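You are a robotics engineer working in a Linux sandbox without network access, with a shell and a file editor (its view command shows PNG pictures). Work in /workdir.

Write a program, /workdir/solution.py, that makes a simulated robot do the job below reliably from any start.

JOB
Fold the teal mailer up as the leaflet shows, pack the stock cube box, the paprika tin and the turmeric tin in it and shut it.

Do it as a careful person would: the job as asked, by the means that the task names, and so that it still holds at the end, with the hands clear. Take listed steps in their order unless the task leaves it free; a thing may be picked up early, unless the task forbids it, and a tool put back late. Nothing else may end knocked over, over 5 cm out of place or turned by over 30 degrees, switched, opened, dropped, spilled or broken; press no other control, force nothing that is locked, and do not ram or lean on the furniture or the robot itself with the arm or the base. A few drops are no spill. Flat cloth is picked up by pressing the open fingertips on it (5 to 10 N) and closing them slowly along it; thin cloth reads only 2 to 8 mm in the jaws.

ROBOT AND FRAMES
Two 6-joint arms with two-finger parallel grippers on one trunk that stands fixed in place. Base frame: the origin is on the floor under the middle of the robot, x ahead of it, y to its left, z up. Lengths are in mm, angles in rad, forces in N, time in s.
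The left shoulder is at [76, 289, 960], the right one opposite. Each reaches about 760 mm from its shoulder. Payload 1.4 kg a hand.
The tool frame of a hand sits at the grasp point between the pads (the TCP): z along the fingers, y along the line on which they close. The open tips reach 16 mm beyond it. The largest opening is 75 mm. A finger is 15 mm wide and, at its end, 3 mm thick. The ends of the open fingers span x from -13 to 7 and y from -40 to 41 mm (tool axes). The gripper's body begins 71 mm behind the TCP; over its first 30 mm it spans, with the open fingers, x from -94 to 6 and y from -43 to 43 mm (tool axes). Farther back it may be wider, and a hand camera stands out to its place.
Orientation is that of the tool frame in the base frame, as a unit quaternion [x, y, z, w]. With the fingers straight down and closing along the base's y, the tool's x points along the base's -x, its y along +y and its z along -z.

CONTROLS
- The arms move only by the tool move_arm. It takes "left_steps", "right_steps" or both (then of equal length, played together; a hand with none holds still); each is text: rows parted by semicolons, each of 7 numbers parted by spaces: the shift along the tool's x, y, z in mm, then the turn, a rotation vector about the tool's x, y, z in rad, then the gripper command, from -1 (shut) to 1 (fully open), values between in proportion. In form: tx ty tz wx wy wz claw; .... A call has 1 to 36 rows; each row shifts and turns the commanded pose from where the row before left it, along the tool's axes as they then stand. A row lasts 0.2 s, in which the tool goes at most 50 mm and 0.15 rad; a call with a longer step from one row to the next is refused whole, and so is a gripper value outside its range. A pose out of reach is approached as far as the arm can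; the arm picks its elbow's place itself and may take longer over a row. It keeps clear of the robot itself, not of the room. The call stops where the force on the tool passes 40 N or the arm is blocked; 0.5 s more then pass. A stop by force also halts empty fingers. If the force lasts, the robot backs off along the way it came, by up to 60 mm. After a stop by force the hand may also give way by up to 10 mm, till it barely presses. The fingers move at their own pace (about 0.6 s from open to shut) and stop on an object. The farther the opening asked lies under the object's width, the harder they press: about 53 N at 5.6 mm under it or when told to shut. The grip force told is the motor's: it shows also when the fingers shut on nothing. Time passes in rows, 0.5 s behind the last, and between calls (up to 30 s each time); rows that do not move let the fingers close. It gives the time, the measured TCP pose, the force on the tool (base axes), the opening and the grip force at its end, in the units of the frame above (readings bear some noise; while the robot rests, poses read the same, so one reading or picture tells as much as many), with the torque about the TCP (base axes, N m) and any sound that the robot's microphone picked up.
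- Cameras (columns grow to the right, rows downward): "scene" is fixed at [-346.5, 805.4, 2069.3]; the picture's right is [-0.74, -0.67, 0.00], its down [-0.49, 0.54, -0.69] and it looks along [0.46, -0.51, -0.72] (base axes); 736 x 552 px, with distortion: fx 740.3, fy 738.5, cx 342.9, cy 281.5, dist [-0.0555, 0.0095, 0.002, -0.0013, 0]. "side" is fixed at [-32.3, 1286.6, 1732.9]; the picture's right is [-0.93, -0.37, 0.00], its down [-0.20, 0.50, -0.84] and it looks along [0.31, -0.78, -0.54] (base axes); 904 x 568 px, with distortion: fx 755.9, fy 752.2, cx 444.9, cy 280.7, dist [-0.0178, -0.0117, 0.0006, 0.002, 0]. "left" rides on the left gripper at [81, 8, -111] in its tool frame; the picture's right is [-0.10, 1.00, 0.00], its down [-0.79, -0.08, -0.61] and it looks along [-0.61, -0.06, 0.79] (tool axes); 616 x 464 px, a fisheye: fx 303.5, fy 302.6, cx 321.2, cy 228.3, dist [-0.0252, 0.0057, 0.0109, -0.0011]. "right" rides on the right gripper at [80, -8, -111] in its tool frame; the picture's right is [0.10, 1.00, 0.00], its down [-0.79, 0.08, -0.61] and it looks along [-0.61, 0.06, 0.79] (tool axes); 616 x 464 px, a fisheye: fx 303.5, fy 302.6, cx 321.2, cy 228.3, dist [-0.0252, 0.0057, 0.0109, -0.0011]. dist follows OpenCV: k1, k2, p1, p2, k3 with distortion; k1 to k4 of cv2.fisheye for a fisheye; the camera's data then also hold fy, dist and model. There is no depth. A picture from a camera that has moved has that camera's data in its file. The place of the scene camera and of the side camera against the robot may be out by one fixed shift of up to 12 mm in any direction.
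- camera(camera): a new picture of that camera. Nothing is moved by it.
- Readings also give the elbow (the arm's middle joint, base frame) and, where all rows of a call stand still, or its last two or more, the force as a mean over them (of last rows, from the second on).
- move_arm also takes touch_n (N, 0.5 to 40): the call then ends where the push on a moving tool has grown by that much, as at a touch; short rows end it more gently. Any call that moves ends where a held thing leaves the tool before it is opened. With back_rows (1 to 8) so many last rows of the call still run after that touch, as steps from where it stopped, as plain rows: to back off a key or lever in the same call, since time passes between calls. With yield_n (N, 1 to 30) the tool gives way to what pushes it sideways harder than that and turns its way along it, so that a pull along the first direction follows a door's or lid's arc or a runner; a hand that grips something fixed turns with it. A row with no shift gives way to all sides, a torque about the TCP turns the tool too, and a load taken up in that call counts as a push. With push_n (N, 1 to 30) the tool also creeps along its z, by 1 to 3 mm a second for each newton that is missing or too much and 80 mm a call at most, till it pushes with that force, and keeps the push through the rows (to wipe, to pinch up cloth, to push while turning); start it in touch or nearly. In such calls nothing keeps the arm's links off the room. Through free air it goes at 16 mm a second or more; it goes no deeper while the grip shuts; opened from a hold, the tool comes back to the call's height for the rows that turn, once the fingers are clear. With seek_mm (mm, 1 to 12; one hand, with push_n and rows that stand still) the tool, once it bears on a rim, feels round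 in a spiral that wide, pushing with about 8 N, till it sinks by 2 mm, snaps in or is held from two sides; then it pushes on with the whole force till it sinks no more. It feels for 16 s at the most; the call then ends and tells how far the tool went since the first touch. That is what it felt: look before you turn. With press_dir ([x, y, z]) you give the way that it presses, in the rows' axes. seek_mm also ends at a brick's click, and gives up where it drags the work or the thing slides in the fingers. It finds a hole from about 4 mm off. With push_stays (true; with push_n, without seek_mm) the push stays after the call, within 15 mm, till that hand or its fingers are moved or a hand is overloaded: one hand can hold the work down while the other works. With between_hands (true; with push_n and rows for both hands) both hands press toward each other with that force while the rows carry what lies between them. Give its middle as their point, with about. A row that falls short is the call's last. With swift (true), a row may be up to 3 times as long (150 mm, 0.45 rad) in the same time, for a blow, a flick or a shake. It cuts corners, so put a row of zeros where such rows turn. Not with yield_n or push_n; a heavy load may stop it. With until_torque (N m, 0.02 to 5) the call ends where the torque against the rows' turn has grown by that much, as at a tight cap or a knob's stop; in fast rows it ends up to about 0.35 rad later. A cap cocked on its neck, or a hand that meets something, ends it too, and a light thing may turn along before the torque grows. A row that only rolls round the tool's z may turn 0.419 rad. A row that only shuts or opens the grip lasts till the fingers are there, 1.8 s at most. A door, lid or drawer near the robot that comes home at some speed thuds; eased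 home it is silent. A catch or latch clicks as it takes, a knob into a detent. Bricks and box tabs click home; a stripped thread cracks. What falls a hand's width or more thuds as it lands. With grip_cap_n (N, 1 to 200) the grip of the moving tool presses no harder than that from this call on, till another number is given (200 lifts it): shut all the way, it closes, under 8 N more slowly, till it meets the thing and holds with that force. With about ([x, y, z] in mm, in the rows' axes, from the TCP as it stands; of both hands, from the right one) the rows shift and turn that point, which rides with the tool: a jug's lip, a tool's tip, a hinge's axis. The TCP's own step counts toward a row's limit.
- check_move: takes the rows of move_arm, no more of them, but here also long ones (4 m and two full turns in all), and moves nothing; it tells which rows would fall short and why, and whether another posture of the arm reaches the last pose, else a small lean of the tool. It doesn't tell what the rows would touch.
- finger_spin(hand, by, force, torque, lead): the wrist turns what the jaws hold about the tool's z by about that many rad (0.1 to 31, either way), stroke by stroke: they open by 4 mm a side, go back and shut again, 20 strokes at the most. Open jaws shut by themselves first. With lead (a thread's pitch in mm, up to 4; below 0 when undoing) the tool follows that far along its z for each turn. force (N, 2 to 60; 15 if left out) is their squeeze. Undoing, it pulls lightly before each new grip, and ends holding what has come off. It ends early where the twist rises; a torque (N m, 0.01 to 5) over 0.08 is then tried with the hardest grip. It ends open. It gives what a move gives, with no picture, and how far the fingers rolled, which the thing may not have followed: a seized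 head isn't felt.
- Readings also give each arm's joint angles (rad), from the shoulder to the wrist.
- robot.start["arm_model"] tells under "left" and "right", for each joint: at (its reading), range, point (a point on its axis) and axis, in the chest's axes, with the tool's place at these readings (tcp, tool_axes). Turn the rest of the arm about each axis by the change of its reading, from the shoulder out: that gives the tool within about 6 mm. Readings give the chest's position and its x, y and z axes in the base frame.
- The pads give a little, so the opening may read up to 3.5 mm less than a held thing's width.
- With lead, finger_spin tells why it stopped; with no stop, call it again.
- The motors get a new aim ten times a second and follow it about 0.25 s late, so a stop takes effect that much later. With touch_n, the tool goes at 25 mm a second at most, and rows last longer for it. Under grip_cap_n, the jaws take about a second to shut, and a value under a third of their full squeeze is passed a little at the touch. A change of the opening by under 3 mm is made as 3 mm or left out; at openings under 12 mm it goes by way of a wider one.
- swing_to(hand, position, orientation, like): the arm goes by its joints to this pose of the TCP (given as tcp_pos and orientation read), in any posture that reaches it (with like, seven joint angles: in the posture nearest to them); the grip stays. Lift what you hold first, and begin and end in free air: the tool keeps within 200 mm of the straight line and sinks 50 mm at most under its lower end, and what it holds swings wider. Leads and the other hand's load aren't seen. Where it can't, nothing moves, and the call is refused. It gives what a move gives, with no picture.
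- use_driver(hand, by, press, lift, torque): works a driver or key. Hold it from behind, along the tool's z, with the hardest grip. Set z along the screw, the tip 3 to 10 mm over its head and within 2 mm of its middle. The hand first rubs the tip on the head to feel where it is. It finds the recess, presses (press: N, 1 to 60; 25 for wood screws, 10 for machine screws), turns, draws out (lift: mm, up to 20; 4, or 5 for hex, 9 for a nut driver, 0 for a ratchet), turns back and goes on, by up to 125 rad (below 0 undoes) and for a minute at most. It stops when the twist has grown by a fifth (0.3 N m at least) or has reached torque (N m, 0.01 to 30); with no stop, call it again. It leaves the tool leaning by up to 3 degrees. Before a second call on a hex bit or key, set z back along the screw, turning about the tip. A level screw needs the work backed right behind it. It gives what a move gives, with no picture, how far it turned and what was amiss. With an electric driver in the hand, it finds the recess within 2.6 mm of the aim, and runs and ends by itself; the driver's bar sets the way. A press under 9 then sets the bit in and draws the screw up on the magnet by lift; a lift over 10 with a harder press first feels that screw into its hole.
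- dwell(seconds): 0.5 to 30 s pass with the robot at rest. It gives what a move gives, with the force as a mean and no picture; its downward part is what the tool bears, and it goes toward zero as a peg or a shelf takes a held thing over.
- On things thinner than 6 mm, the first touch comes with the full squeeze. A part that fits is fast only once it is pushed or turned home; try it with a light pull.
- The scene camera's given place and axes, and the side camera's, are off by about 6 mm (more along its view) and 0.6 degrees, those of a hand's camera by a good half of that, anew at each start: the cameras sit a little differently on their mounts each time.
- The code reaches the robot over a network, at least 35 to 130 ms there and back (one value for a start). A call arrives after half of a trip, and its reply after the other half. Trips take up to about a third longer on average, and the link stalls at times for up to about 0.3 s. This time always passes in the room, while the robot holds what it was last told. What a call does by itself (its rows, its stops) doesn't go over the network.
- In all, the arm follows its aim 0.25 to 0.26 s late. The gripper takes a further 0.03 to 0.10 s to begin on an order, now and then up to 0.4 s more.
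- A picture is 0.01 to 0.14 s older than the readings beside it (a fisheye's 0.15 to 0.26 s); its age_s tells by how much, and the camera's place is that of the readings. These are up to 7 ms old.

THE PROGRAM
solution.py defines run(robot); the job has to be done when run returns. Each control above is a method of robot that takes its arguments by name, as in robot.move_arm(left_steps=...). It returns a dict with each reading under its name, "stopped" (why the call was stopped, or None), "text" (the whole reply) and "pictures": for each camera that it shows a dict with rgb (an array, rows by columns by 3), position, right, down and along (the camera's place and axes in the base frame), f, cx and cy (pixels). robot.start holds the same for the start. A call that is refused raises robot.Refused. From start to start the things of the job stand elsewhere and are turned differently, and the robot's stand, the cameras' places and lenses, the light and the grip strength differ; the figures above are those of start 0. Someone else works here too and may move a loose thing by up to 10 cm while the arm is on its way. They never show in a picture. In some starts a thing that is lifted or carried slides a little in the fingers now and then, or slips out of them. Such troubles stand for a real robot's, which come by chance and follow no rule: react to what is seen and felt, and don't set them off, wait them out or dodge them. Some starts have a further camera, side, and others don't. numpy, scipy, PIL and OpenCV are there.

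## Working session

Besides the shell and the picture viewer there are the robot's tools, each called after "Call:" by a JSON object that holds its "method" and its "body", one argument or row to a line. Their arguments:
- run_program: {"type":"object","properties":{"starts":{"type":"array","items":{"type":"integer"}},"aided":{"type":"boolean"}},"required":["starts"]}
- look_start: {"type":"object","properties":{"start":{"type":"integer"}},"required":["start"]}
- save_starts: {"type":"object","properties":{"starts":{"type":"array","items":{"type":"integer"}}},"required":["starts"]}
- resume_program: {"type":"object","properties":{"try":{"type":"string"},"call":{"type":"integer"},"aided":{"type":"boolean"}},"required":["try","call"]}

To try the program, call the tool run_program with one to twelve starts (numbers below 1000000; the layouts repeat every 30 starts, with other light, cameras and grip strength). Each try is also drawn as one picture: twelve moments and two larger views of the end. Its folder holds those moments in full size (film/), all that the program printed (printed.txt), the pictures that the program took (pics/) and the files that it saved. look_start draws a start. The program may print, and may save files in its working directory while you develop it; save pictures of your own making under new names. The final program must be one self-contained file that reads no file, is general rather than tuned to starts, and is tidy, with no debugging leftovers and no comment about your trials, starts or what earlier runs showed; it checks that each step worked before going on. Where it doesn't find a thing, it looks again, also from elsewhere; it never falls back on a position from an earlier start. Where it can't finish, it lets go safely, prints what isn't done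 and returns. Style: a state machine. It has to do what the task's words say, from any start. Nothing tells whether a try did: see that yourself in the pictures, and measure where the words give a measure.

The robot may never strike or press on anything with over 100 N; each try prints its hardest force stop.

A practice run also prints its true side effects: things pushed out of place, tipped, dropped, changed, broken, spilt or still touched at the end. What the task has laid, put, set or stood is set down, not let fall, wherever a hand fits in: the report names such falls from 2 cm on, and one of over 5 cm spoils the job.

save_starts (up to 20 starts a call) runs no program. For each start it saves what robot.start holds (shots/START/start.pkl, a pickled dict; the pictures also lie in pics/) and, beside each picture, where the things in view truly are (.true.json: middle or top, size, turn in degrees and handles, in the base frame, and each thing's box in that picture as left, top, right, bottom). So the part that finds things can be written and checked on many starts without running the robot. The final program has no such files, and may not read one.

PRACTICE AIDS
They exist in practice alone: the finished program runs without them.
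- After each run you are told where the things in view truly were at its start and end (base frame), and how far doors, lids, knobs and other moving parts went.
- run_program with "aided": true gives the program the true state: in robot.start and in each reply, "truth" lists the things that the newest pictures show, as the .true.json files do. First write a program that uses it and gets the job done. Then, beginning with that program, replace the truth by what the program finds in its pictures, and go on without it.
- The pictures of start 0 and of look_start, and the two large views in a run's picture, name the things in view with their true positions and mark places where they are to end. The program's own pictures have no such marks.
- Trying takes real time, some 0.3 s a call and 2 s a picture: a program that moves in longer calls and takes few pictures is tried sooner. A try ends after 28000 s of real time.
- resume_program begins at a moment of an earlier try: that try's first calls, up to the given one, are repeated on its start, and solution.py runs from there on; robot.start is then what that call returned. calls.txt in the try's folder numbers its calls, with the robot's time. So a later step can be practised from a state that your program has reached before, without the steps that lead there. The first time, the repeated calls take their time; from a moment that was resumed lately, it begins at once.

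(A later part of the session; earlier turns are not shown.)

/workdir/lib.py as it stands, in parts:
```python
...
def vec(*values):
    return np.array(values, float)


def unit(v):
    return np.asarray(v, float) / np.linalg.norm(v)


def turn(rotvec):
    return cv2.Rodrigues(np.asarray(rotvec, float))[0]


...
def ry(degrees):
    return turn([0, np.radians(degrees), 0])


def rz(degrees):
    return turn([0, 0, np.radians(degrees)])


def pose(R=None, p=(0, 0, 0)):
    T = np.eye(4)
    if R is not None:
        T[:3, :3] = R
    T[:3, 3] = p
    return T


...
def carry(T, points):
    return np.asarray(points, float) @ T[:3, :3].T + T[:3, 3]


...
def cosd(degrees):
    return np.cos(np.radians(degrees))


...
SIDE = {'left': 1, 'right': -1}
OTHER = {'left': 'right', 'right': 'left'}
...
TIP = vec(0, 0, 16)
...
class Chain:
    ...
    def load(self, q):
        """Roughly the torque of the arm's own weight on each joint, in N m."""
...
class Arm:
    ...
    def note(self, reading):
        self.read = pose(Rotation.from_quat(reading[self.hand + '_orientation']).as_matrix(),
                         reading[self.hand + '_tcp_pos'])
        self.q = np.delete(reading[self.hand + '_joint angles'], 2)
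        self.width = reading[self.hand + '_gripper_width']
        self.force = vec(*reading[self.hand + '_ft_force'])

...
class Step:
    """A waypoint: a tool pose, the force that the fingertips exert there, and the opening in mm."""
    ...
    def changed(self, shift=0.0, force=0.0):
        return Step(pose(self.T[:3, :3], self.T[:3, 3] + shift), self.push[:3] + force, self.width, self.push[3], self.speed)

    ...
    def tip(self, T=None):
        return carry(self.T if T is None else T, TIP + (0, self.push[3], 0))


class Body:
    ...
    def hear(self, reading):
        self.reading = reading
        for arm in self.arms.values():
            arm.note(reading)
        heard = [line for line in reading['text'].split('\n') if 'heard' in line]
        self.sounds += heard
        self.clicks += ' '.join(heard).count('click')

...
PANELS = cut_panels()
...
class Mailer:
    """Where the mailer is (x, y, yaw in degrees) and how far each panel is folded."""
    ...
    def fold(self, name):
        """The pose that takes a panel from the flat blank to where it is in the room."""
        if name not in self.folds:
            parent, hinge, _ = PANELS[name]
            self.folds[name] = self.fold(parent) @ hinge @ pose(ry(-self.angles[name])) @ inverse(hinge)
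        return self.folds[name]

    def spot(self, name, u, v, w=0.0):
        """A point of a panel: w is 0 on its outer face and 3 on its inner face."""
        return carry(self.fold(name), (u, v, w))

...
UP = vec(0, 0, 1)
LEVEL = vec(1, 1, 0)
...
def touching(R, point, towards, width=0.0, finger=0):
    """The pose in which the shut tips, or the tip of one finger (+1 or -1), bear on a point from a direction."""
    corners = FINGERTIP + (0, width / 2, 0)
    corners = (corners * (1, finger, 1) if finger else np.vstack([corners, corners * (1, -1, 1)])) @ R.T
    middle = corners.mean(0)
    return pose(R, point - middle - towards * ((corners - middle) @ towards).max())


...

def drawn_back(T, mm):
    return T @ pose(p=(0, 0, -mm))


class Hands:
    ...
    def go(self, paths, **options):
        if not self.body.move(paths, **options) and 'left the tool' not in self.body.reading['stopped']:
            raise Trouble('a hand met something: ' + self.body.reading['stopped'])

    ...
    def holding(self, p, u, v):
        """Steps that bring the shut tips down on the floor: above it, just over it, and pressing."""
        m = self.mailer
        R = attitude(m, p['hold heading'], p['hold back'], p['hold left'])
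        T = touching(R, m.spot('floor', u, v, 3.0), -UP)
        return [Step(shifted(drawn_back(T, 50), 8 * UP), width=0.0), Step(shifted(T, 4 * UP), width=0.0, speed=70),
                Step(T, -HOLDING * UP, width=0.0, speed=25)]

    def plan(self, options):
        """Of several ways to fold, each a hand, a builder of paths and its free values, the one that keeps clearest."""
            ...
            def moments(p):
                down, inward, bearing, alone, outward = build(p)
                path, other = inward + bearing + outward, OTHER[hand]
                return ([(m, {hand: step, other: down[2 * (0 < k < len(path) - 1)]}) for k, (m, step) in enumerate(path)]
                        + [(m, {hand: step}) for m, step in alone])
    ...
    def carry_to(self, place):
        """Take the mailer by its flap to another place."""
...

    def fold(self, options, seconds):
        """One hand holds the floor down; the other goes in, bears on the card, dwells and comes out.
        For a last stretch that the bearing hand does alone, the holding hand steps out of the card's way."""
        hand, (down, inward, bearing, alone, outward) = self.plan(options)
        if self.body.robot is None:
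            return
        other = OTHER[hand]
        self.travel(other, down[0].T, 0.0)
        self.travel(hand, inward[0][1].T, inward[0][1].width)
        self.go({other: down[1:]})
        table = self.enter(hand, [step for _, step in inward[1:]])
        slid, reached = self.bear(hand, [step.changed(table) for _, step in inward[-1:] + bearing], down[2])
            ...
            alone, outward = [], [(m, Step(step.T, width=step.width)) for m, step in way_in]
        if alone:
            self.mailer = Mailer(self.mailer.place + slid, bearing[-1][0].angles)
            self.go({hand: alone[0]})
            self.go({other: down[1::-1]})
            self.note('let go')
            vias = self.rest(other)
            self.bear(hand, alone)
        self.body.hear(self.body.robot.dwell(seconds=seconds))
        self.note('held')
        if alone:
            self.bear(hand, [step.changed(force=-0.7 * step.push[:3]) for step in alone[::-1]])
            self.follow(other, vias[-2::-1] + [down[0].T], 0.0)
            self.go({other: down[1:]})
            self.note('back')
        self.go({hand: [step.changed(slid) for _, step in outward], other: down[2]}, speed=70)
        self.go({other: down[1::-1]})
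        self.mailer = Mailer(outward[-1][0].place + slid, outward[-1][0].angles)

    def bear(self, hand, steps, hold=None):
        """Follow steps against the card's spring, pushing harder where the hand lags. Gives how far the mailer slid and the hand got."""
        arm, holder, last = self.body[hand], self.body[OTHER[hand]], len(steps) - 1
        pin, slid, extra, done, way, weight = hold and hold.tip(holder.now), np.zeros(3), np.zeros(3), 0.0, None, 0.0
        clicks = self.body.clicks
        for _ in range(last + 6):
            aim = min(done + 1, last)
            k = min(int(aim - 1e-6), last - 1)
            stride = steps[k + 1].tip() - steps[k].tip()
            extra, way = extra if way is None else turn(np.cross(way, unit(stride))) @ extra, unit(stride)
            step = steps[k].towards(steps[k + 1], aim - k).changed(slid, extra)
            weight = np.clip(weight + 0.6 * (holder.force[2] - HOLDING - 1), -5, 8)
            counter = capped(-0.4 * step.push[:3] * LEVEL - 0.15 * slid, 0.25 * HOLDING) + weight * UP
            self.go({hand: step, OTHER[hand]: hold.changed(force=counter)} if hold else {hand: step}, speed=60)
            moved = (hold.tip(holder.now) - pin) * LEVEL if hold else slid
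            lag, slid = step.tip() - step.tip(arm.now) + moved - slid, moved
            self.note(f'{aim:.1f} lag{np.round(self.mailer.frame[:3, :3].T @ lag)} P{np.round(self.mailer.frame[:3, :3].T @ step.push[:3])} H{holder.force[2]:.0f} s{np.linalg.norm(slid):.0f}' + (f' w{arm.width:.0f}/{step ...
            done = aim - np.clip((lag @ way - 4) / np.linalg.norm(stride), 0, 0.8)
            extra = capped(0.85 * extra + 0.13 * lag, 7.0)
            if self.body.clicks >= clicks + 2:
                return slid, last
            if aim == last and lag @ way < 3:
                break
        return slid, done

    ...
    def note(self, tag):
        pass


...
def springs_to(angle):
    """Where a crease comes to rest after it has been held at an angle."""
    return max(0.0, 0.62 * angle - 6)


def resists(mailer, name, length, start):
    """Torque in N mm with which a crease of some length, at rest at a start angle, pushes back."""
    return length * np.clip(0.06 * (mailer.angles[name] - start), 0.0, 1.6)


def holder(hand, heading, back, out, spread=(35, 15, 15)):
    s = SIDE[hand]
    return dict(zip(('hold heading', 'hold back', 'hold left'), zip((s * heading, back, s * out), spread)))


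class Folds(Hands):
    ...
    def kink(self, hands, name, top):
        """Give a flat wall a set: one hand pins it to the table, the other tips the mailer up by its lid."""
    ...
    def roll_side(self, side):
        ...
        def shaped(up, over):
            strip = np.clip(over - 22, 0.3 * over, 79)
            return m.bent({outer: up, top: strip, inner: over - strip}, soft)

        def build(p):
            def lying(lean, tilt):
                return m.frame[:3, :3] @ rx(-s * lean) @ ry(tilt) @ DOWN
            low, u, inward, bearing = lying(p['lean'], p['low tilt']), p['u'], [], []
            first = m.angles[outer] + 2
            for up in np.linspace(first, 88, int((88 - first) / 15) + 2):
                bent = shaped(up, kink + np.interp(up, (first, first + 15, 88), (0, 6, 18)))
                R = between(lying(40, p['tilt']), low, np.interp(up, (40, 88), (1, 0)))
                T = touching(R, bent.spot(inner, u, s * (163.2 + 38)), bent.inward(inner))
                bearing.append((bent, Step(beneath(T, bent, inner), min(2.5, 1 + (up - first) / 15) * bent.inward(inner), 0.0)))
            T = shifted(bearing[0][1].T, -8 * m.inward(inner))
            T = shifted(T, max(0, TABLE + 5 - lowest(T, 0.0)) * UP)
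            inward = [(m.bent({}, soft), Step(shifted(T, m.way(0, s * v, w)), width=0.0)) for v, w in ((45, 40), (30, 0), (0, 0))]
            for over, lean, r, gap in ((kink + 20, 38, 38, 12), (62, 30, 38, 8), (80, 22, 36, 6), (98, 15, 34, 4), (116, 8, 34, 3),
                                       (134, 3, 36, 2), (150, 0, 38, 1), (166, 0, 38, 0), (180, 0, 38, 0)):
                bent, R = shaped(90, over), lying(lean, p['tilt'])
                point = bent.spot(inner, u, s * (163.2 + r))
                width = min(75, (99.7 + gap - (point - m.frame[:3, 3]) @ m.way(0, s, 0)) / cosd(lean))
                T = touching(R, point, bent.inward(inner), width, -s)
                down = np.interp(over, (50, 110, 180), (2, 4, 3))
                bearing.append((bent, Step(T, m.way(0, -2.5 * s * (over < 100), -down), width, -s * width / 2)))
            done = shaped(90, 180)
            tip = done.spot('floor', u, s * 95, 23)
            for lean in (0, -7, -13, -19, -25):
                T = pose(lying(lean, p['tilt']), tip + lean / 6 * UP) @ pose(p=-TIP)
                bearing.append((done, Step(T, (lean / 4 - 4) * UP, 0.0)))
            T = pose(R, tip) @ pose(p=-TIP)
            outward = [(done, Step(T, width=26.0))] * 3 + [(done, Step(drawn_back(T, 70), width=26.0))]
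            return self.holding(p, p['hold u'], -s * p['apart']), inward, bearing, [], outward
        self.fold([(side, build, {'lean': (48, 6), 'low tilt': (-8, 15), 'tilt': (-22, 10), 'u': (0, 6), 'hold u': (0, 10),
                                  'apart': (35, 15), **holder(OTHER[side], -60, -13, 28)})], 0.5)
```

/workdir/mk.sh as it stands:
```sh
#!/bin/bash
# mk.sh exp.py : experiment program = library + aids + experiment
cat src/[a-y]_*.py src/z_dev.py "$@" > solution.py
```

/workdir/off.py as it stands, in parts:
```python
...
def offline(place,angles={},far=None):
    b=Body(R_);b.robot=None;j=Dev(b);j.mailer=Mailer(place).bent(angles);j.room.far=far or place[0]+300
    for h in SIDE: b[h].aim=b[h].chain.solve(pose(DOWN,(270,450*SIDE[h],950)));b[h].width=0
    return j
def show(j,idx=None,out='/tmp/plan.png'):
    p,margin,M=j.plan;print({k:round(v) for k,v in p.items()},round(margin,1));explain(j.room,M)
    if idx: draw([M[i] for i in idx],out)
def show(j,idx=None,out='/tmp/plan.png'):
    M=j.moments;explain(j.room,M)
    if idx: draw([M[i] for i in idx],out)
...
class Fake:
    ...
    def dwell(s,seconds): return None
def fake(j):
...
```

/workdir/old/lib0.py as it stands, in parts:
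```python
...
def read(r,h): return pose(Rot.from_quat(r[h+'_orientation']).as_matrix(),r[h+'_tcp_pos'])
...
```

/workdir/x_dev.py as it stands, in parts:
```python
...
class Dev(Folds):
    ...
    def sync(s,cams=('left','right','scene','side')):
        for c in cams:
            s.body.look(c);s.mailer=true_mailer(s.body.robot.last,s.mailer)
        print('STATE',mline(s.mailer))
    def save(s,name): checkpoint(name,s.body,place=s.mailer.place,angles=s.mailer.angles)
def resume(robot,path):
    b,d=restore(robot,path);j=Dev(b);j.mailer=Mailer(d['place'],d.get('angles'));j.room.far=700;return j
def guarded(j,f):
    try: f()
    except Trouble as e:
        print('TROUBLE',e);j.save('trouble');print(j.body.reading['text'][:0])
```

Call:
{"method": "resume_program", "body": {
  "try": "072_start11",
  "call": 358,
  "aided": true
}}

```text
start 11: the program ran to its end; ended at 773 s after 59 calls; force stops 0; side effects: none; picture: runs/073_start11/film.png
truly, at the start (base frame, mm): teal mailer middle [364.0, 84.0, 741.0], turned -96.0 degrees; stock cube box middle [683.0, -249.0, 762.0], turned -71.0 degrees; teal mailer inside top [368.0, 84.0, 743.0], turned -96.0 degrees; paprika tin middle [603.0, -277.0, 762.0], turned -71.0 degrees; turmeric tin middle [523.0, -305.0, 762.0], turned -71.0 degrees; teal mailer front wall middle [277.0, 93.0, 741.0], turned to 0.0 degrees (shut 90.0, open 0.0); teal mailer right front ear middle [265.0, -27.0, 741.0], turned to -0.0 degrees (shut 90.0, open 0.0); teal mailer right outer wall middle [351.0, -43.0, 741.0], turned to -0.0 degrees (shut 90.0, open 0.0); teal mailer right wall top middle [347.0, -75.0, 741.0], turned to 0.0 degrees (shut 90.0, open 0.0); teal mailer right inner wall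 middle [344.0, -107.0, 741.0], turned to 0.0 degrees (shut 90.0, open 0.0); teal mailer left front ear middle [290.0, 214.0, 741.0], turned to -0.0 degrees (shut 90.0, open 0.0); teal mailer back wall middle [452.0, 75.0, 741.0], turned to -0.0 degrees (shut 90.0, open 0.0); teal mailer right back ear middle [437.0, -45.0, 741.0], turned to 0.0 degrees (shut 90.0, open 0.0); teal mailer left outer wall middle [377.0, 211.0, 741.0], turned to -0.0 degrees (shut 90.0, open 0.0); teal mailer left wall top middle [381.0, 243.0, 741.0], turned to 0.0 degrees (shut 90.0, open 0.0); teal mailer left back ear middle [463.0, 195.0, 741.0], turned to 0.0 degrees (shut 90.0, open 0.0)
truly, at the end (base frame, mm): teal mailer middle [457.0, 52.0, 741.0], turned -93.0 degrees; stock cube box middle [683.0, -249.0, 762.0], turned -71.0 degrees; teal mailer inside top [461.0, 52.0, 743.0], turned -93.0 degrees; paprika tin middle [603.0, -277.0, 762.0], turned -71.0 degrees; turmeric tin middle [523.0, -305.0, 762.0], turned -71.0 degrees; teal mailer left wall top middle [463.0, 172.0, 797.0], turned to 59.1 degrees (shut 90.0, open 0.0); teal mailer left front ear middle [428.0, 150.0, 770.0], turned to 87.0 degrees (shut 90.0, open 0.0); teal mailer right wall top middle [452.0, -43.0, 800.0], turned to 80.2 degrees (shut 90.0, open 0.0); teal mailer left inner wall middle [462.0, 142.0, 802.0], turned to 50.3 degrees (shut 90.0, open 0.0); teal mailer right outer wall middle [452.0, -47.0, 771.0], turned to 89.6 degrees (shut 90.0, open 0.0); teal mailer right lid wing middle [517.0, -60.0, 858.0], turned to 0.1 degrees (shut 90.0, open 0.0); teal mailer left outer wall middle [463.0, 162.0, 768.0], turned to 65.0 degrees (shut 90.0, open 0.0); teal mailer left lid wing middle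 [507.0, 141.0, 859.0], turned to 77.5 degrees (shut 90.0, open 0.0); teal mailer right inner wall middle [452.0, -40.0, 772.0], turned to 99.0 degrees (shut 90.0, open 0.0); teal mailer right back ear middle [486.0, -45.0, 770.0], turned to 89.5 degrees (shut 90.0, open 0.0); teal mailer front wall middle [397.0, 55.0, 770.0], turned to 88.1 degrees (shut 90.0, open 0.0)
truly, parts that move: teal mailer front wall turns from 90 (shut) to 0 (open) degrees: 0 at the start, 0 to 88.1 on the way, 88.1 at the end; teal mailer right front ear turns from 90 (shut) to 0 (open) degrees: -0 at the start, -0 to 95.4 on the way, 89.5 at the end; teal mailer right outer wall turns from 90 (shut) to 0 (open) degrees: -0 at the start, -0 to 91 on the way, 89.6 at the end; teal mailer right wall top turns from 90 (shut) to 0 (open) degrees: 0 at the start, 0 to 87.1 on the way, 80.2 at the end; teal mailer right inner wall turns from 90 (shut) to 0 (open) degrees: 0 at the start, -0.1 to 109.2 on the way, 99 at the end; teal mailer left front ear turns from 90 (shut) to 0 (open) degrees: -0 at the start, -0 to 93.5 on the way, 87 at the end; teal mailer back wall turns from 90 (shut) to 0 (open) degrees: -0 at the start, -0 to 88.2 on the way, 87.5 at the end; teal mailer right back ear turns from 90 (shut) to 0 (open) degrees: 0 at the start, 0 to 96.2 on the way, 89.5 at the end
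 942])] 
  took w2.1 M(447,50,742,0) flap=2 
  tipped F[-2.8 2.9 17.1] M(447,51,756,0,t9) B=88 eLF=85 oL=9 
  tipped F[-3.1 2.9 15.5] M(447,54,771,0,t17) oL=17 
  tipped F[-3.4 3 16.5] M(447,60,785,0,t26) oL=26 
  held M(447,60,785,0,t27) oL=27 
  free M(447,51,759,0,t11) oL=11 
STATE (449.8,51.3,-0.7) F=88 B=88 eLF=85 eRF=90 eLB=89 eRB=90 oL=10 oR=90 tR=80 iR=99 wL=20
CHECKPOINT kink call 375
  plan left -0.5 lean=47 low tilt=-13 tilt=-40 u=3 hold u=0 apart=26 hold heading=87 hold back=-8 hold left=-42 M(450,51,-1) oL=10 
  travel right [([536., -121., 975]), ([415., -46., 912]), ([440., -18., 804])] 
  travel left [([388., 269., 922]), ([453., 313., 799])] 
  1.0 lag[2 -3 -3] P[0 0 1] H14 s0 M(451,51,-1) oL=9 
  2.0 lag[0 -1 -1] P[0 -1 1] H17 s1 oL=22 tL=5 iL=4 
  3.0 lag[1 5 -2] P[0 -2 1] H15 s1 M(451,52,-1) oL=35 tL=8 iL=7 
  4.0 lag[0 4 -1] P[0 -2 1] H15 s0 oL=50 
  5.0 lag[1 3 -1] P[0 -1 0] H16 s0 oL=64 
  6.0 lag[0 -14 7] P[0 -1 -0] H15 s0 oL=71 tL=2 wL=24 
  6.5 lag[-1 -15 6] P[0 -3 0] H15 s2 M(453,51,-2) B=84 oL=82 tL=-2 iL=-4 wL=50 
  7.1 lag[0 -5 4] P[0 -5 -1] H13 s2 w2/2 B=85 oL=90 tL=6 iL=2 wL=93 
  8.1 lag[0 -5 2] P[0 -6 -2] H16 s2 w34/34 tL=9 iL=5 wL=112 
  9.1 lag[5 9 3] P[0 -5 -4] H14 s2 w54/54 eLF=90 eLB=90 tL=60 iL=12 
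  10.1 lag[4 7 4] P[1 -3 -4] H17 s2 w51/52 tL=76 iL=11 
  11.1 lag[3 4 3] P[1 -2 -4] H15 s2 w47/47 tL=90 
  12.1 lag[-2 -3 1] P[1 1 -4] H16 s3 w42/43 tL=100 iL=15 
  13.1 lag[-3 -3 -1] P[1 0 -3] H14 s2 w35/37 tL=99 iL=33 
  14.1 lag[-3 -4 -5] P[0 0 -4] H13 s3 w27/29 M(454,51,-2) iL=48 
  15.1 lag[-3 -3 -9] P[0 0 -4] H16 s3 w20/18 tL=98 iL=61 
  16.1 lag[-4 3 -11] P[0 0 -5] H15 s3 w20/9 tL=97 
  17.1 lag[-3 5 -12] P[-1 -3 -6] H14 s3 iL=62 
  17.3 lag[-5 3 -12] P[-1 -2 -8] H16 s3 
  17.5 lag[-5 4 -12] P[-1 -1 -9] H15 s3 
  17.7 lag[-6 4 -13] P[-2 0 -10] H15 s3 eLF=91 eLB=91 tL=96 iL=63 
  17.9 lag[-6 4 -13] P[-2 0 -12] H14 s3 eLF=92 eLB=93 tL=95 iL=64 
  18.1 lag[-7 4 -13] P[-3 1 -12] H16 s3 eLF=93 iL=65 
  18.3 lag[-7 4 -13] P[-3 1 -12] H16 s3 tL=94 
  18.5 lag[-7 3 -12] P[-3 1 -13] H14 s4 M(455,51,-2) iL=66 
  18.7 lag[-7 3 -12] P[-3 1 -13] H16 s4 eLF=94 oL=91 tL=93 iL=67 
  18.9 lag[-7 3 -12] P[-3 1 -13] H16 s4 M(455,51,-3) 
  held tL=92 iL=68 
  travel left [([290., 301., 930])] M(457,52,-3) B=88 iL=50 
  travel right [([443., -31., 938]), ([290., -200., 930])] eLF=87 oL=65 tL=59 wL=78 
STATE (456.9,51.9,-2.9) F=88 B=88 lid=-1 eLF=87 eRF=90 eLB=93 eRB=90 oL=65 oR=90 tL=59 tR=80 iL=50 iR=99 wL=78
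CHECKPOINT left call 417
```

```bash
cd /workdir && cat >> src/h_folds.py <<'E'

    def twist(self, hands, name, top, lid=0.0):
        """Take a wing or the flap between the fingers and turn it about its crease, while the lid leans by some angle."""
        m, start, upright = self.mailer, self.mailer.angles[name], self.mailer.angles['lid']
        rest = start + np.sign(top - start) * springs_to(abs(top - start))
        back = upright + np.sign(lid) * springs_to(abs(lid))

        def way(hand, facing):
            s = SIDE[hand]

            def build(p):
                u, v = (265, s * p['along']) if name == 'flap' else (p['along'], s * 118)
                grip = pose(rz(s * p['lean']) @ np.array([[0, 0, -1], [-facing, 0, 0], [0, facing, 0]]), (u, v, 1.5))

                def placed(angle, leaning, width=0.0, away=0.0):
                    bent = m.bent({name: angle, 'lid': leaning}, (name,))
                    return bent, Step(drawn_back(bent.fold(name) @ grip, away), width=width)
                inward = [placed(start, upright, 45.0, 50)] + [placed(start, upright, width) for width in (45.0, 15.0, 0.0)]
                bearing = [placed(start + (top - start) * t, upright + lid * t)
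                           for t in np.linspace(0, 1, int(abs(top - start) / 22) + 2)]
                outward = [placed((top + rest) / 2, (upright + lid + back) / 2), placed(rest, back), placed(rest, back, 15.0),
                           placed(rest, back, 30.0), placed(rest, back, 30.0, 50)]
                return self.holding(p, p['hold u'], -s * p['apart']), inward, bearing, [], outward
            free = {'lean': (25, 25), 'along': (15, 22)} if name == 'flap' else {'lean': (60, 20), 'along': (190, 5)}
            return hand, build, {**free, 'hold u': (-10, 10), 'apart': (45, 12), **holder(OTHER[hand], -60, -13, 28)}
        self.fold([way(hand, facing * SIDE[hand]) for hand in hands for facing in (-1, 1)], 5)

    def crimp(self, hands, name):
        """One finger sweeps a wing or the flap over; then both press it flat against the lid."""
        m, start, hinge = self.mailer, self.mailer.angles[name], PANELS[name][1]

        def way(hand, facing):
            s = SIDE[hand]

            def build(p):
                along = s * p['along'] if name == 'flap' else -s * p['along']

                def placed(angle, off=0.0):
                    r = np.interp(angle, (30, 80, 130), (41, 36, 34))
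                    lever = 114.5 * cosd(angle) + r if name == 'flap' else (p['along'] - 117) * cosd(angle)
                    push = (off == 0) * resists(m.bent({name: angle}), name, 166 if name == 'flap' else 103, start) / r
                    bent = m.bent({name: angle, 'lid': m.angles['lid'] + np.clip(push * lever / 11, 0, 22)}, (name, 'lid'))
                    F = bent.fold('lid') @ hinge
                    lean = np.interp(angle, (0, 60, 100, 150), (p['lean'], 0.7 * p['lean'], 16, 0))
                    R = F[:3, :3] @ ry(lean) @ np.array([[0, 0, -1], [-facing, 0, 0], [0, facing, 0]]) @ ry(-p['tilt'])
                    point = carry(bent.fold(name) @ hinge, (r, along, -1.5 - off))
                    gap = np.interp(angle, (0, 60, 100, 130), (25, 12, 4, 0))
                    width = np.clip(((point - F[:3, 3]) @ F[:3, 2] + 1.5 + gap) / cosd(lean), 0, 75)
                    T = touching(R, point, bent.inward(name), width, facing)
                    force = push * (bent.inward(name) + F[:3, 2] * max(0, -cosd(angle)))
                    return bent, Step(T, force, width, facing * width / 2)
                bearing = [placed(angle) for angle in np.linspace(start, 170, int((170 - start) / 18) + 2)]
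                bent, flat = bearing[-1]
                near = placed(start, 10)[1]
                inward = [(m, Step(drawn_back(near.T, 55), width=near.width)), (m.bent({}, (name,)), near)]
                bearing += [(bent, Step(flat.T, width=0.0))] * 2
                outward = [placed(angle, 4) for angle in (150, 125, 100)]
                bent, last = placed(100, 14)
                outward += [(bent, Step(last.T, width=75.0)), (bent, Step(drawn_back(last.T, 55), width=75.0))]
                return self.holding(p, p['hold u'], -s * p['apart']), inward, bearing, [], outward
            free = {'tilt': (-20 * facing * s, 15), 'along': (10, 20)} if name == 'flap' else {'tilt': (45, 8), 'along': (176, 3)}
            return hand, build, {**free, 'lean': (45, 10), 'hold u': (-10, 10), 'apart': (45, 12), **holder(OTHER[hand], -60, -13, 28)}
        self.fold([way(hand, facing * SIDE[hand]) for hand in hands for facing in (1, -1)[:1 + (name == 'flap')]], 8)
E
cat src/[a-y]_*.py > lib.py
cat > /tmp/t.py <<'E'
exec(open('off.py').read())
d=pickle.load(open('runs/072_start11/ck_right.pkl','rb'))
j=offline(d['place'],d['angles'],700)
j.twist(['left'],'left wing',-22);show(j)
A=dict(d['angles']);A.update({'left outer':90,'left top':80,'left inner':100,'left wing':0})
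j=offline(d['place'],A,700)
j.twist(SIDE,'flap',130,-35);show(j)
j.crimp(['right'],'right wing');show(j)
j.crimp(['left'],'left wing');show(j,[1,4,7,11])
j=offline(d['place'],{**A,'flap':75,'left wing':100,'right wing':100},700)
j.crimp(SIDE,'flap');show(j)
E
python3 /tmp/t.py
```

```text
   plan left 1.4 lean=15 along=184 hold u=-14 apart=33 hold heading=53 hold back=-13 hold left=-16
   0 l:joint=5
   1 l:joint=1 r:card=7
   2 l:joint=1 r:card=7
   3 l:joint=1 r:card=7
   4 l:joint=1 r:card=7
   5 r:card=7
   6 l:joint=1 r:card=7
   7 r:card=7
   8 r:card=7
   9 r:card=7
   10 r:card=7
   plan right 9.7 lean=65 along=55 hold u=10 apart=50 hold heading=-86 hold back=-11 hold left=18
   plan right 2.6 tilt=48 along=171 lean=10 hold u=-24 apart=87 hold heading=5 hold back=-24 hold left=50
   0 r:joint=3
   1 l:card=3
   2 l:card=3
   3 l:card=3
   4 l:card=3
   5 l:card=3
   6 l:card=3
   7 l:card=3
   8 l:card=3
   9 l:card=3
   10 l:card=3
   11 l:card=3
   12 l:card=3
   13 l:card=3
   14 l:card=3
   15 l:card=3
   16 l:card=3
   17 l:card=3
   18 l:card=3
   plan left -5.6 tilt=61 along=169 lean=5 hold u=-13 apart=22 hold heading=44 hold back=-22 hold left=-24
   0 l:joint=-6
   1 r:card=3
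   2 r:card=3
   3 r:card=3
   4 r:card=-4
   5 r:card=3
   6 r:card=3
   7 r:card=3
   8 r:card=3
   9 r:card=3
   10 l:card=7 r:card=3
   11 l:card=2 r:card=3
   12 l:card=-1 r:card=3
   13 l:card=-2 r:card=3
   14 l:card=-2 r:card=3
   15 l:card=5 r:card=3
   16 r:card=3
   17 r:card=3
   18 r:card=3
   19 l:joint=-6
   plan right 0.4 tilt=-53 along=69 lean=28 hold u=-16 apart=26 hold heading=-70 hold back=-14 hold left=15
   0 l:card=1 r:joint=2
   1 l:card=5
   2 l:card=5
   3 l:card=5 r:joint=7
   4 l:card=5
   5 l:card=5 r:card=8
   6 l:card=5 r:card=5
   7 l:card=5 r:card=2
   8 l:card=5 r:card=3
   9 l:card=5 r:card=0
   10 l:card=5 r:card=0
   11 l:card=5 r:card=3
   12 l:card=5
   13 l:card=5
   14 l:card=5
```

View /tmp/plan.png

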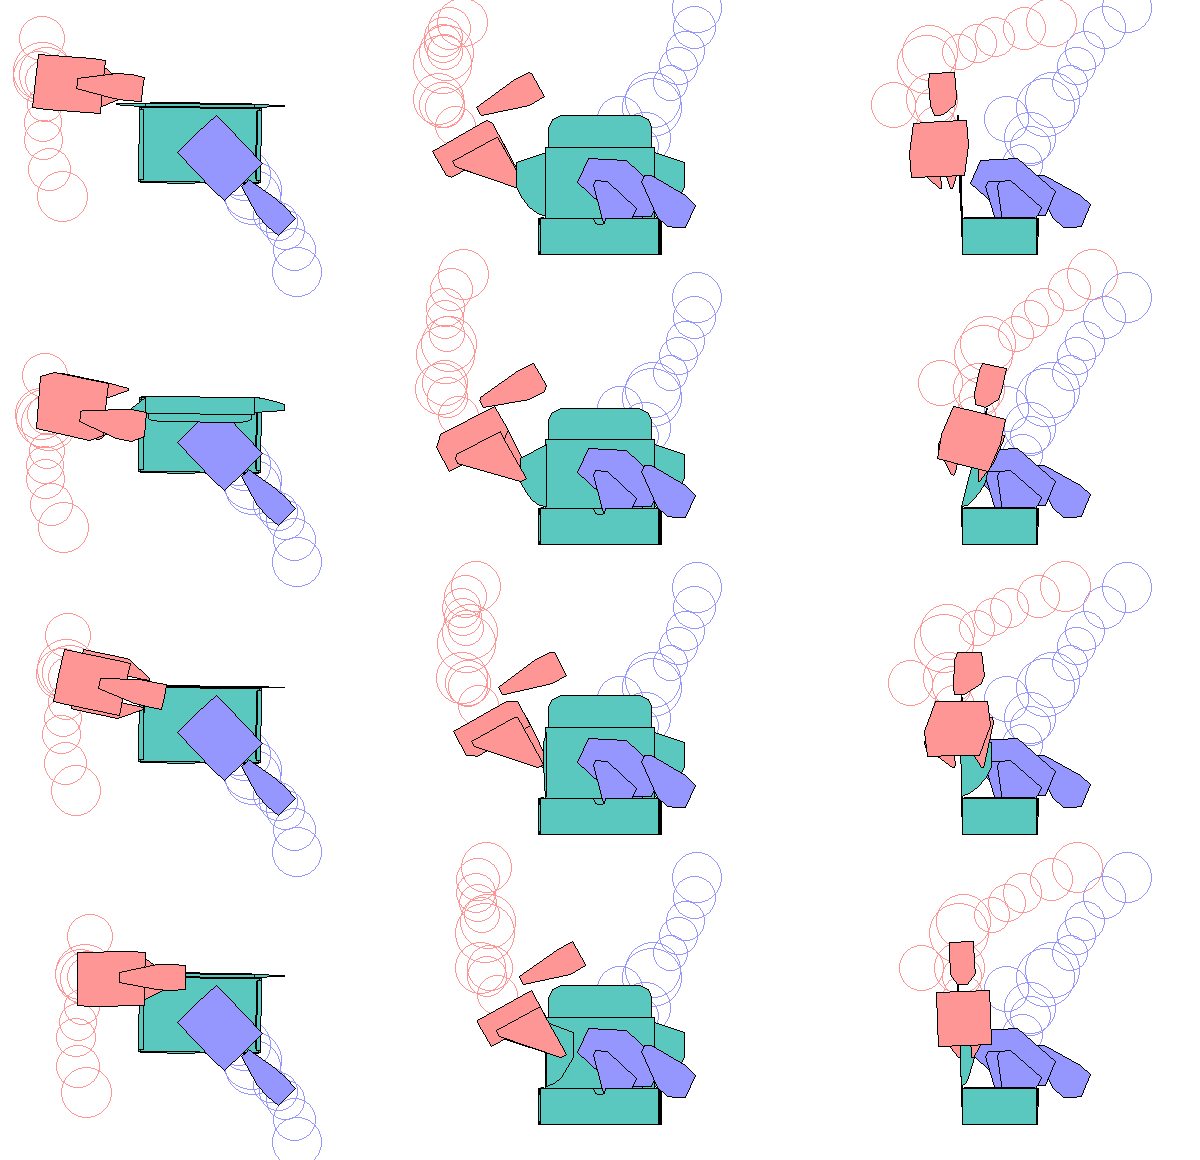

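```bash
cd /workdir && cat > e.py <<'E'
def run(robot):
    j=resume(robot,'072_start11/ck_right.pkl');j.slow=False
    def f():
        j.carry_to(vec(415,30,0));j.sync();j.save('moved')
        j.twist(['left'],'left wing',-22);j.sync();j.save('flat')
        j.kink(['left'],'left outer',27);j.sync();j.save('kink')
        j.roll_side('left');j.sync();j.save('left')
    guarded(j,f)
E
./mk.sh x_dev.py e.py
cat > /tmp/t.py <<'E'
exec(open('off.py').read())
d=pickle.load(open('runs/072_start11/ck_right.pkl','rb'))
j=offline(d['place'],d['angles'],700);fake(j)
j.carry_to(vec(415,30,0))
j.twist(['left'],'left wing',-22);show(j)
j.kink(['left'],'left outer',27)
j.roll_side('left');show(j)
E
python3 /tmp/t.py 2>&1 | cut -c1-150 | awk '!/^ +[0-9]+ [rl]:card=[3-7]$/'
```

```text
<string>:18: RuntimeWarning: invalid value encountered in divide
   plan grip left 7.6 [30. 16.]
   plan left 7.1 lean=39 along=190 hold u=-11 apart=39 hold heading=57 hold back=-13 hold left=-17
Traceback (most recent call last):
  File "/tmp/t.py", line 5, in <module>
    j.twist(['left'],'left wing',-22);show(j)
    ~~~~~~~^^^^^^^^^^^^^^^^^^^^^^^^^^
  File "<string>", line 1347, in twist
  File "<string>", line 976, in fold
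  File "<string>", line 1006, in bear
ValueError: cannot convert float NaN to integer
```

```bash
cd /workdir && python3 - <<'E'
s=open('src/g_hands.py').read()
s=s.replace("""            extra, way = extra if way is None else turn(np.cross(way, unit(stride))) @ extra, unit(stride)
""","""            length = max(np.linalg.norm(stride), 1.0)
            extra, way = turn(np.cross(way, stride / length)) @ extra, stride / length
""").replace("np.zeros(3), np.zeros(3), 0.0, None, 0.0","np.zeros(3), np.zeros(3), 0.0, np.zeros(3), 0.0").replace("(lag @ way - 4) / np.linalg.norm(stride)","(lag @ way - 4) / length")
open('src/g_hands.py','w').write(s)
E
cat src/[a-y]_*.py > lib.py; ./mk.sh x_dev.py e.py; python3 /tmp/t.py 2>&1 | cut -c1-150 | awk '!/^ +[0-9]+ [rl]:card=[3-7]$/'
```

```text
   plan grip left 7.6 [30. 16.]
   plan left 7.1 lean=39 along=190 hold u=-11 apart=39 hold heading=57 hold back=-13 hold left=-17
   6 l:joint=7 r:card=7
   plan pin left 11.3 [ 13.   3. -25.  44.]
   plan grip right 1.0 [87. 69.]
   plan left 3.2 lean=48 low tilt=-16 tilt=-38 u=7 hold u=-4 apart=23 hold heading=89 hold back=-5 hold left=-44
   23 l:card=5 r:card=4 arms=3
```

Call:
{"method": "resume_program", "body": {
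  "try": "072_start11",
  "call": 358,
  "aided": true
}}

```text
start 11: the program ran to its end; ended at 827 s after 85 calls; force stops 0; side effects: none; picture: runs/074_start11/film.png
truly, at the start (base frame, mm): teal mailer middle [364.0, 84.0, 741.0], turned -96.0 degrees; stock cube box middle [683.0, -249.0, 762.0], turned -71.0 degrees; teal mailer inside top [368.0, 84.0, 743.0], turned -96.0 degrees; paprika tin middle [603.0, -277.0, 762.0], turned -71.0 degrees; turmeric tin middle [523.0, -305.0, 762.0], turned -71.0 degrees; teal mailer front wall middle [277.0, 93.0, 741.0], turned to 0.0 degrees (shut 90.0, open 0.0); teal mailer right front ear middle [265.0, -27.0, 741.0], turned to -0.0 degrees (shut 90.0, open 0.0); teal mailer right outer wall middle [351.0, -43.0, 741.0], turned to -0.0 degrees (shut 90.0, open 0.0); teal mailer right wall top middle [347.0, -75.0, 741.0], turned to 0.0 degrees (shut 90.0, open 0.0); teal mailer right inner wall middle [344.0, -107.0, 741.0], turned to 0.0 degrees (shut 90.0, open 0.0); teal mailer left front ear middle [290.0, 214.0, 741.0], turned to -0.0 degrees (shut 90.0, open 0.0); teal mailer back wall middle [452.0, 75.0, 741.0], turned to -0.0 degrees (shut 90.0, open 0.0); teal mailer right back ear middle [437.0, -45.0, 741.0], turned to 0.0 degrees (shut 90.0, open 0.0); teal mailer left outer wall middle [377.0, 211.0, 741.0], turned to -0.0 degrees (shut 90.0, open 0.0); teal mailer left wall top middle [381.0, 243.0, 741.0], turned to 0.0 degrees (shut 90.0, open 0.0); teal mailer left back ear middle [463.0, 195.0, 741.0], turned to 0.0 degrees (shut 90.0, open 0.0)
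truly, at the end (base frame, mm): teal mailer middle [427.0, 17.0, 741.0], turned -93.0 degrees; stock cube box middle [683.0, -249.0, 762.0], turned -71.0 degrees; teal mailer inside top [431.0, 17.0, 743.0], turned -93.0 degrees; paprika tin middle [603.0, -277.0, 762.0], turned -71.0 degrees; turmeric tin middle [523.0, -305.0, 762.0], turned -71.0 degrees; teal mailer right wall top middle [422.0, -78.0, 800.0], turned to 80.5 degrees (shut 90.0, open 0.0); teal mailer right inner wall middle [422.0, -74.0, 772.0], turned to 98.7 degrees (shut 90.0, open 0.0); teal mailer right outer wall middle [422.0, -81.0, 771.0], turned to 89.6 degrees (shut 90.0, open 0.0); teal mailer right back ear middle [455.0, -80.0, 770.0], turned to 89.5 degrees (shut 90.0, open 0.0); teal mailer front wall middle [369.0, 20.0, 770.0], turned to 91.1 degrees (shut 90.0, open 0.0); teal mailer right lid wing middle [483.0, -94.0, 858.0], turned to 0.1 degrees (shut 90.0, open 0.0); teal mailer back wall middle [487.0, 14.0, 771.0], turned to 88.9 degrees (shut 90.0, open 0.0); teal mailer lid middle [490.0, 14.0, 857.0], turned to -1.2 degrees (shut 90.0, open 0.0); teal mailer left outer wall middle [433.0, 115.0, 771.0], turned to 89.8 degrees (shut 90.0, open 0.0); teal mailer left wall top middle [433.0, 112.0, 801.0], turned to 69.5 degrees (shut 90.0, open 0.0); teal mailer left inner wall middle [432.0, 108.0, 773.0], turned to 108.7 degrees (shut 90.0, open 0.0)
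truly, parts that move: teal mailer front wall turns from 90 (shut) to 0 (open) degrees: 0 at the start, 0 to 91.1 on the way, 91.1 at the end; teal mailer right front ear turns from 90 (shut) to 0 (open) degrees: -0 at the start, -0 to 89.5 on the way, 89.5 at the end; teal mailer right outer wall turns from 90 (shut) to 0 (open) degrees: -0 at the start, -0 to 89.6 on the way, 89.6 at the end; teal mailer right wall top turns from 90 (shut) to 0 (open) degrees: 0 at the start, 0 to 80.5 on the way, 80.5 at the end; teal mailer right inner wall turns from 90 (shut) to 0 (open) degrees: 0 at the start, 0 to 99 on the way, 98.7 at the end; teal mailer left front ear turns from 90 (shut) to 0 (open) degrees: -0 at the start, -0 to 90.5 on the way, 89.6 at the end; teal mailer back wall turns from 90 (shut) to 0 (open) degrees: -0 at the start, -0 to 88.9 on the way, 88.9 at the end; teal mailer right back ear turns from 90 (shut) to 0 (open) degrees: 0 at the start, 0 to 89.5 on the way, 89.5 at the end
[2 0 1] H15 s0 
  3.0 lag[3 0 3] P[2 0 1] H15 s1 
  held 
STATE (419.4,30.2,-0.3) F=88 B=88 eLF=85 eRF=90 eLB=89 eRB=90 oR=90 tR=80 iR=99 wL=-3
CHECKPOINT flat call 387
  plan pin left 11.5 [13 3 -24 45] wL=-3 
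  plan grip right 0.2 [88 77] 
  took w2.3 M(422,31,742,0,t1) eLF=85 
  tipped F[-2.8 3.1 17.7] M(423,32,756,0,t9) oL=9 
  tipped F[-3.6 4 15.2] M(423,32,760,0,t11) B=89 oL=11 
  tipped F[-2.9 3.3 16.7] M(423,37,775,0,t20) oL=20 
  held 
  free M(423,31,749,0,t4) oL=5 
STATE (423.0,28.4,-0.3) F=88 B=89 flap=1 eLF=85 eRF=90 eLB=89 eRB=90 oL=5 oR=90 tR=80 iR=99 wL=-3
CHECKPOINT kink call 403
  plan left -4.9 lean=42 low tilt=-17 tilt=-23 u=1 hold u=-17 apart=52 hold heading=99 hold back=-19 hold left=-29 M(423,28,0) 
  1.0 lag[2 -7 -22] P[0 0 1] H17 s2 M(420,22,742,0) 
  1.4 lag[-1 -7 -8] P[0 -2 -2] H16 s1 oL=6 
  2.4 lag[-1 -11 6] P[0 -2 -2] H14 s1 M(420,22,0) oL=13 tL=4 iL=4 
  3.2 lag[0 -1 4] P[0 -3 -1] H15 s1 oL=23 tL=11 iL=10 
  4.2 lag[1 4 2] P[0 -3 -1] H17 s1 oL=44 tL=9 iL=8 
  5.2 lag[5 0 4] P[0 -2 -1] H15 s2 M(420,22,742,0) oL=59 tL=8 iL=7 
  6.2 lag[2 2 2] P[1 -2 -1] H15 s0 oL=76 tL=7 iL=6 
  7.2 lag[2 0 2] P[1 -2 -1] H14 s1 w6/6 M(420,22,0) oL=88 tL=6 
  8.2 lag[-1 -2 3] P[1 -2 -2] H14 s0 w37/37 eLB=90 oL=90 tL=10 iL=8 
  9.2 lag[-4 -2 -0] P[1 -3 -2] H15 s1 w53/54 M(421,22,0) eLF=90 tL=46 iL=13 
  10.2 lag[-10 1 -7] P[0 -3 -3] H15 s1 w50/51 M(425,19,742,-2) tL=58 iL=12 
  11.0 lag[-18 3 -12] P[-1 -3 -4] H14 s2 w47/48 M(431,14,-6) F=89 eLF=89 eLB=89 oL=88 tL=68 iL=11 
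  11.4 lag[3 8 7] P[-3 -1 -6] H15 s4 w47/46 M(428,17,-4) eLF=90 eLB=90 oL=90 tL=99 iL=14 
  12.4 lag[4 4 5] P[-2 1 -4] H17 s5 w42/41 tL=100 iL=30 
  13.4 lag[2 3 2] P[-1 2 -3] H17 s4 w35/35 tL=99 iL=43 
  14.4 lag[2 7 -0] P[-1 1 -2] H13 s4 w26/26 iL=54 
  15.2 lag[5 7 -2] P[0 1 -1] H15 s4 w20/18 oL=89 tL=95 iL=66 
  15.8 lag[4 10 -4] P[0 2 -2] H15 s5 w19/12 F=90 tL=90 iL=73 
  16.1 lag[4 9 -5] P[0 3 -2] H15 s6 w17/9 tL=85 iL=81 
  16.3 lag[4 10 -4] P[1 4 -3] H15 s6 w17/7 
  16.5 lag[4 11 -5] P[1 4 -4] H16 s5 w17/5 
  16.7 lag[4 9 -5] P[2 5 -5] H15 s5 w16/3 tL=81 iL=87 
  16.9 lag[3 8 -5] P[2 6 -5] H14 s6 w16/1 tL=80 iL=88 
  17.2 lag[2 9 -5] P[2 2 -10] H14 s5 oL=90 tL=78 iL=90 
  17.6 lag[1 10 -5] P[2 3 -11] H16 s5 tL=76 iL=92 
  17.8 lag[2 10 -5] P[2 4 -11] H15 s5 
  18.0 lag[2 9 -5] P[2 4 -11] H16 s6 iL=93 
  held eLB=91 tL=74 iL=95 
STATE (427.3,17.2,-3.1) F=91 B=89 lid=-1 flap=1 eLF=90 eRF=90 eLB=91 eRB=90 oL=90 oR=90 tL=70 tR=80 iL=109 iR=99 wL=-3
CHECKPOINT left call 443
```

```bash
cd /workdir && python3 - <<'E'
s=open('src/g_hands.py').read()
s=s.replace("def fold(self, options, seconds):","def fold(self, options, finish):")
s=s.replace("""        self.body.hear(self.body.robot.dwell(seconds=seconds))
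        self.note('held')
        if alone:""","""        if callable(finish):
            slid = finish(hand, down[2]) - bearing[-1][1].tip()
        else:
            self.body.hear(self.body.robot.dwell(seconds=finish))
        self.note('held')
        if alone:""")
s=s.replace("self.go({hand: [step.changed(slid) for _, step in outward], other: down[2]}, speed=70)","self.go({hand: [step.changed(slid) for _, step in outward], other: down[2]}, speed=70)")
s=s.replace("""        clicks = self.body.clicks
""","").replace("""            if self.body.clicks >= clicks + 2:
                return slid, last
""","")
s=s.replace("self.mailer = Mailer(outward[-1][0].place + slid, outward[-1][0].angles)","self.mailer = Mailer(outward[-1][0].place + slid * LEVEL, outward[-1][0].angles)")
open('src/g_hands.py','w').write(s)
s=open('src/h_folds.py').read()
s=s.replace("""                down = np.interp(over, (50, 110, 180), (2, 4, 3))""","""                down = np.interp(over, (50, 110, 150, 170), (2, 4, 2, 0))""")
a=s.index("            done = shaped(90, 180)\n");b=s.index("    def twist")
s=s[:a]+"""            done = shaped(90, 180)
            T = pose(R, done.spot('floor', u, s * 95, 23)) @ pose(p=-TIP)
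            if kink > 160:
                inward, bearing = [(done, Step(drawn_back(T, mm), width=40.0)) for mm in (60, 0)], []
            bearing.append((done, Step(T, width=0.0)))
            snapped = about(T @ pose(p=TIP - (0, 0, 26)), m.way(s, 0, 0), 22) @ T
            outward = [(done, Step(T, width=26.0))] * 3 + [(done, Step(drawn_back(T, 70), width=26.0))]
            return self.holding(p, p['hold u'], -s * p['apart']), inward, bearing, [], outward, [(done, Step(snapped, width=10.0))]
        self.fold([(side, build, {'lean': (48, 6), 'low tilt': (-8, 15), 'tilt': (-22, 10), 'u': (0, 6), 'hold u': (0, 10),
                                  'apart': (35, 15), **holder(OTHER[side], -60, -13, 28)})], self.snap)

    def snap(self, hand, hold):
        \"\"\"Squeeze the rolled wall and rock its top inward till its tabs click home. Gives where the fingertips held it.\"\"\"
        arm, clicks, axis = self.body[hand], self.body.clicks, self.mailer.way(SIDE[hand], 0, 0)
        for _ in range(3):
            T = arm.now
            self.go({hand: [Step(T, width=0.0)] * 3, OTHER[hand]: hold})
            self.note(f'squeezed w{arm.width:.1f}')
            if arm.width < 12:
                break
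        for angle in (7, 13, 19, 25):
            rocked = about(T @ pose(p=TIP - (0, 0, 26)), axis, angle) @ T
            self.go({hand: [Step(rocked, -(4 + angle / 4) * UP)] * 2, OTHER[hand]: hold})
            self.note(f'rocked {angle} w{arm.width:.1f}')
            if self.body.clicks >= clicks + 2:
                break
        return carry(T, TIP)

"""+s[b:]
open('src/h_folds.py','w').write(s)
s=open('src/g_hands.py').read()
s=s.replace("""def drawn_back(T, mm):""","""def about(T, axis, degrees):
    \"\"\"The turn about an axis through the origin of a pose.\"\"\"
    return pose(turn(np.radians(degrees) * axis), T[:3, 3]) @ pose(p=-T[:3, 3])


def drawn_back(T, mm):""")
s=s.replace("""                down, inward, bearing, alone, outward = build(p)
                path, other = inward + bearing + outward, OTHER[hand]""","""                down, inward, bearing, alone, outward, *more = build(p)
                path, other = sum(more, inward + bearing) + outward, OTHER[hand]""")
s=s.replace("hand, (down, inward, bearing, alone, outward) = self.plan(options)","hand, (down, inward, bearing, alone, outward, *_) = self.plan(options)")
open('src/g_hands.py','w').write(s)
E
cat src/[a-y]_*.py > lib.py
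cat > /tmp/t.py <<'E'
exec(open('off.py').read())
d=pickle.load(open('runs/074_start11/ck_kink.pkl','rb'))
j=offline(d['place'],d['angles'],700)
j.roll_side('left');show(j,[9,10,11,16,17,18])
d=pickle.load(open('runs/074_start11/ck_left.pkl','rb'))
j=offline(d['place'],d['angles'],700)
j.roll_side('left');show(j)
E
python3 /tmp/t.py 2>&1 | cut -c1-150 | awk '!/^ +[0-9]+ [rl]:card=[3-7]$/'
```

```text
   plan left -0.1 lean=46 low tilt=-15 tilt=-35 u=-6 hold u=14 apart=24 hold heading=87 hold back=-14 hold left=-39
   3 l:table=-0
   20 l:card=6 arms=3
   plan left -1.3 lean=45 low tilt=-11 tilt=-28 u=-3 hold u=-8 apart=37 hold heading=68 hold back=-17 hold left=-35
   1 r:card=-1
   2 r:card=-1
   3 r:card=-1 arms=-1
   4 r:card=-1
   5 r:card=-1
   6 r:card=-1
```

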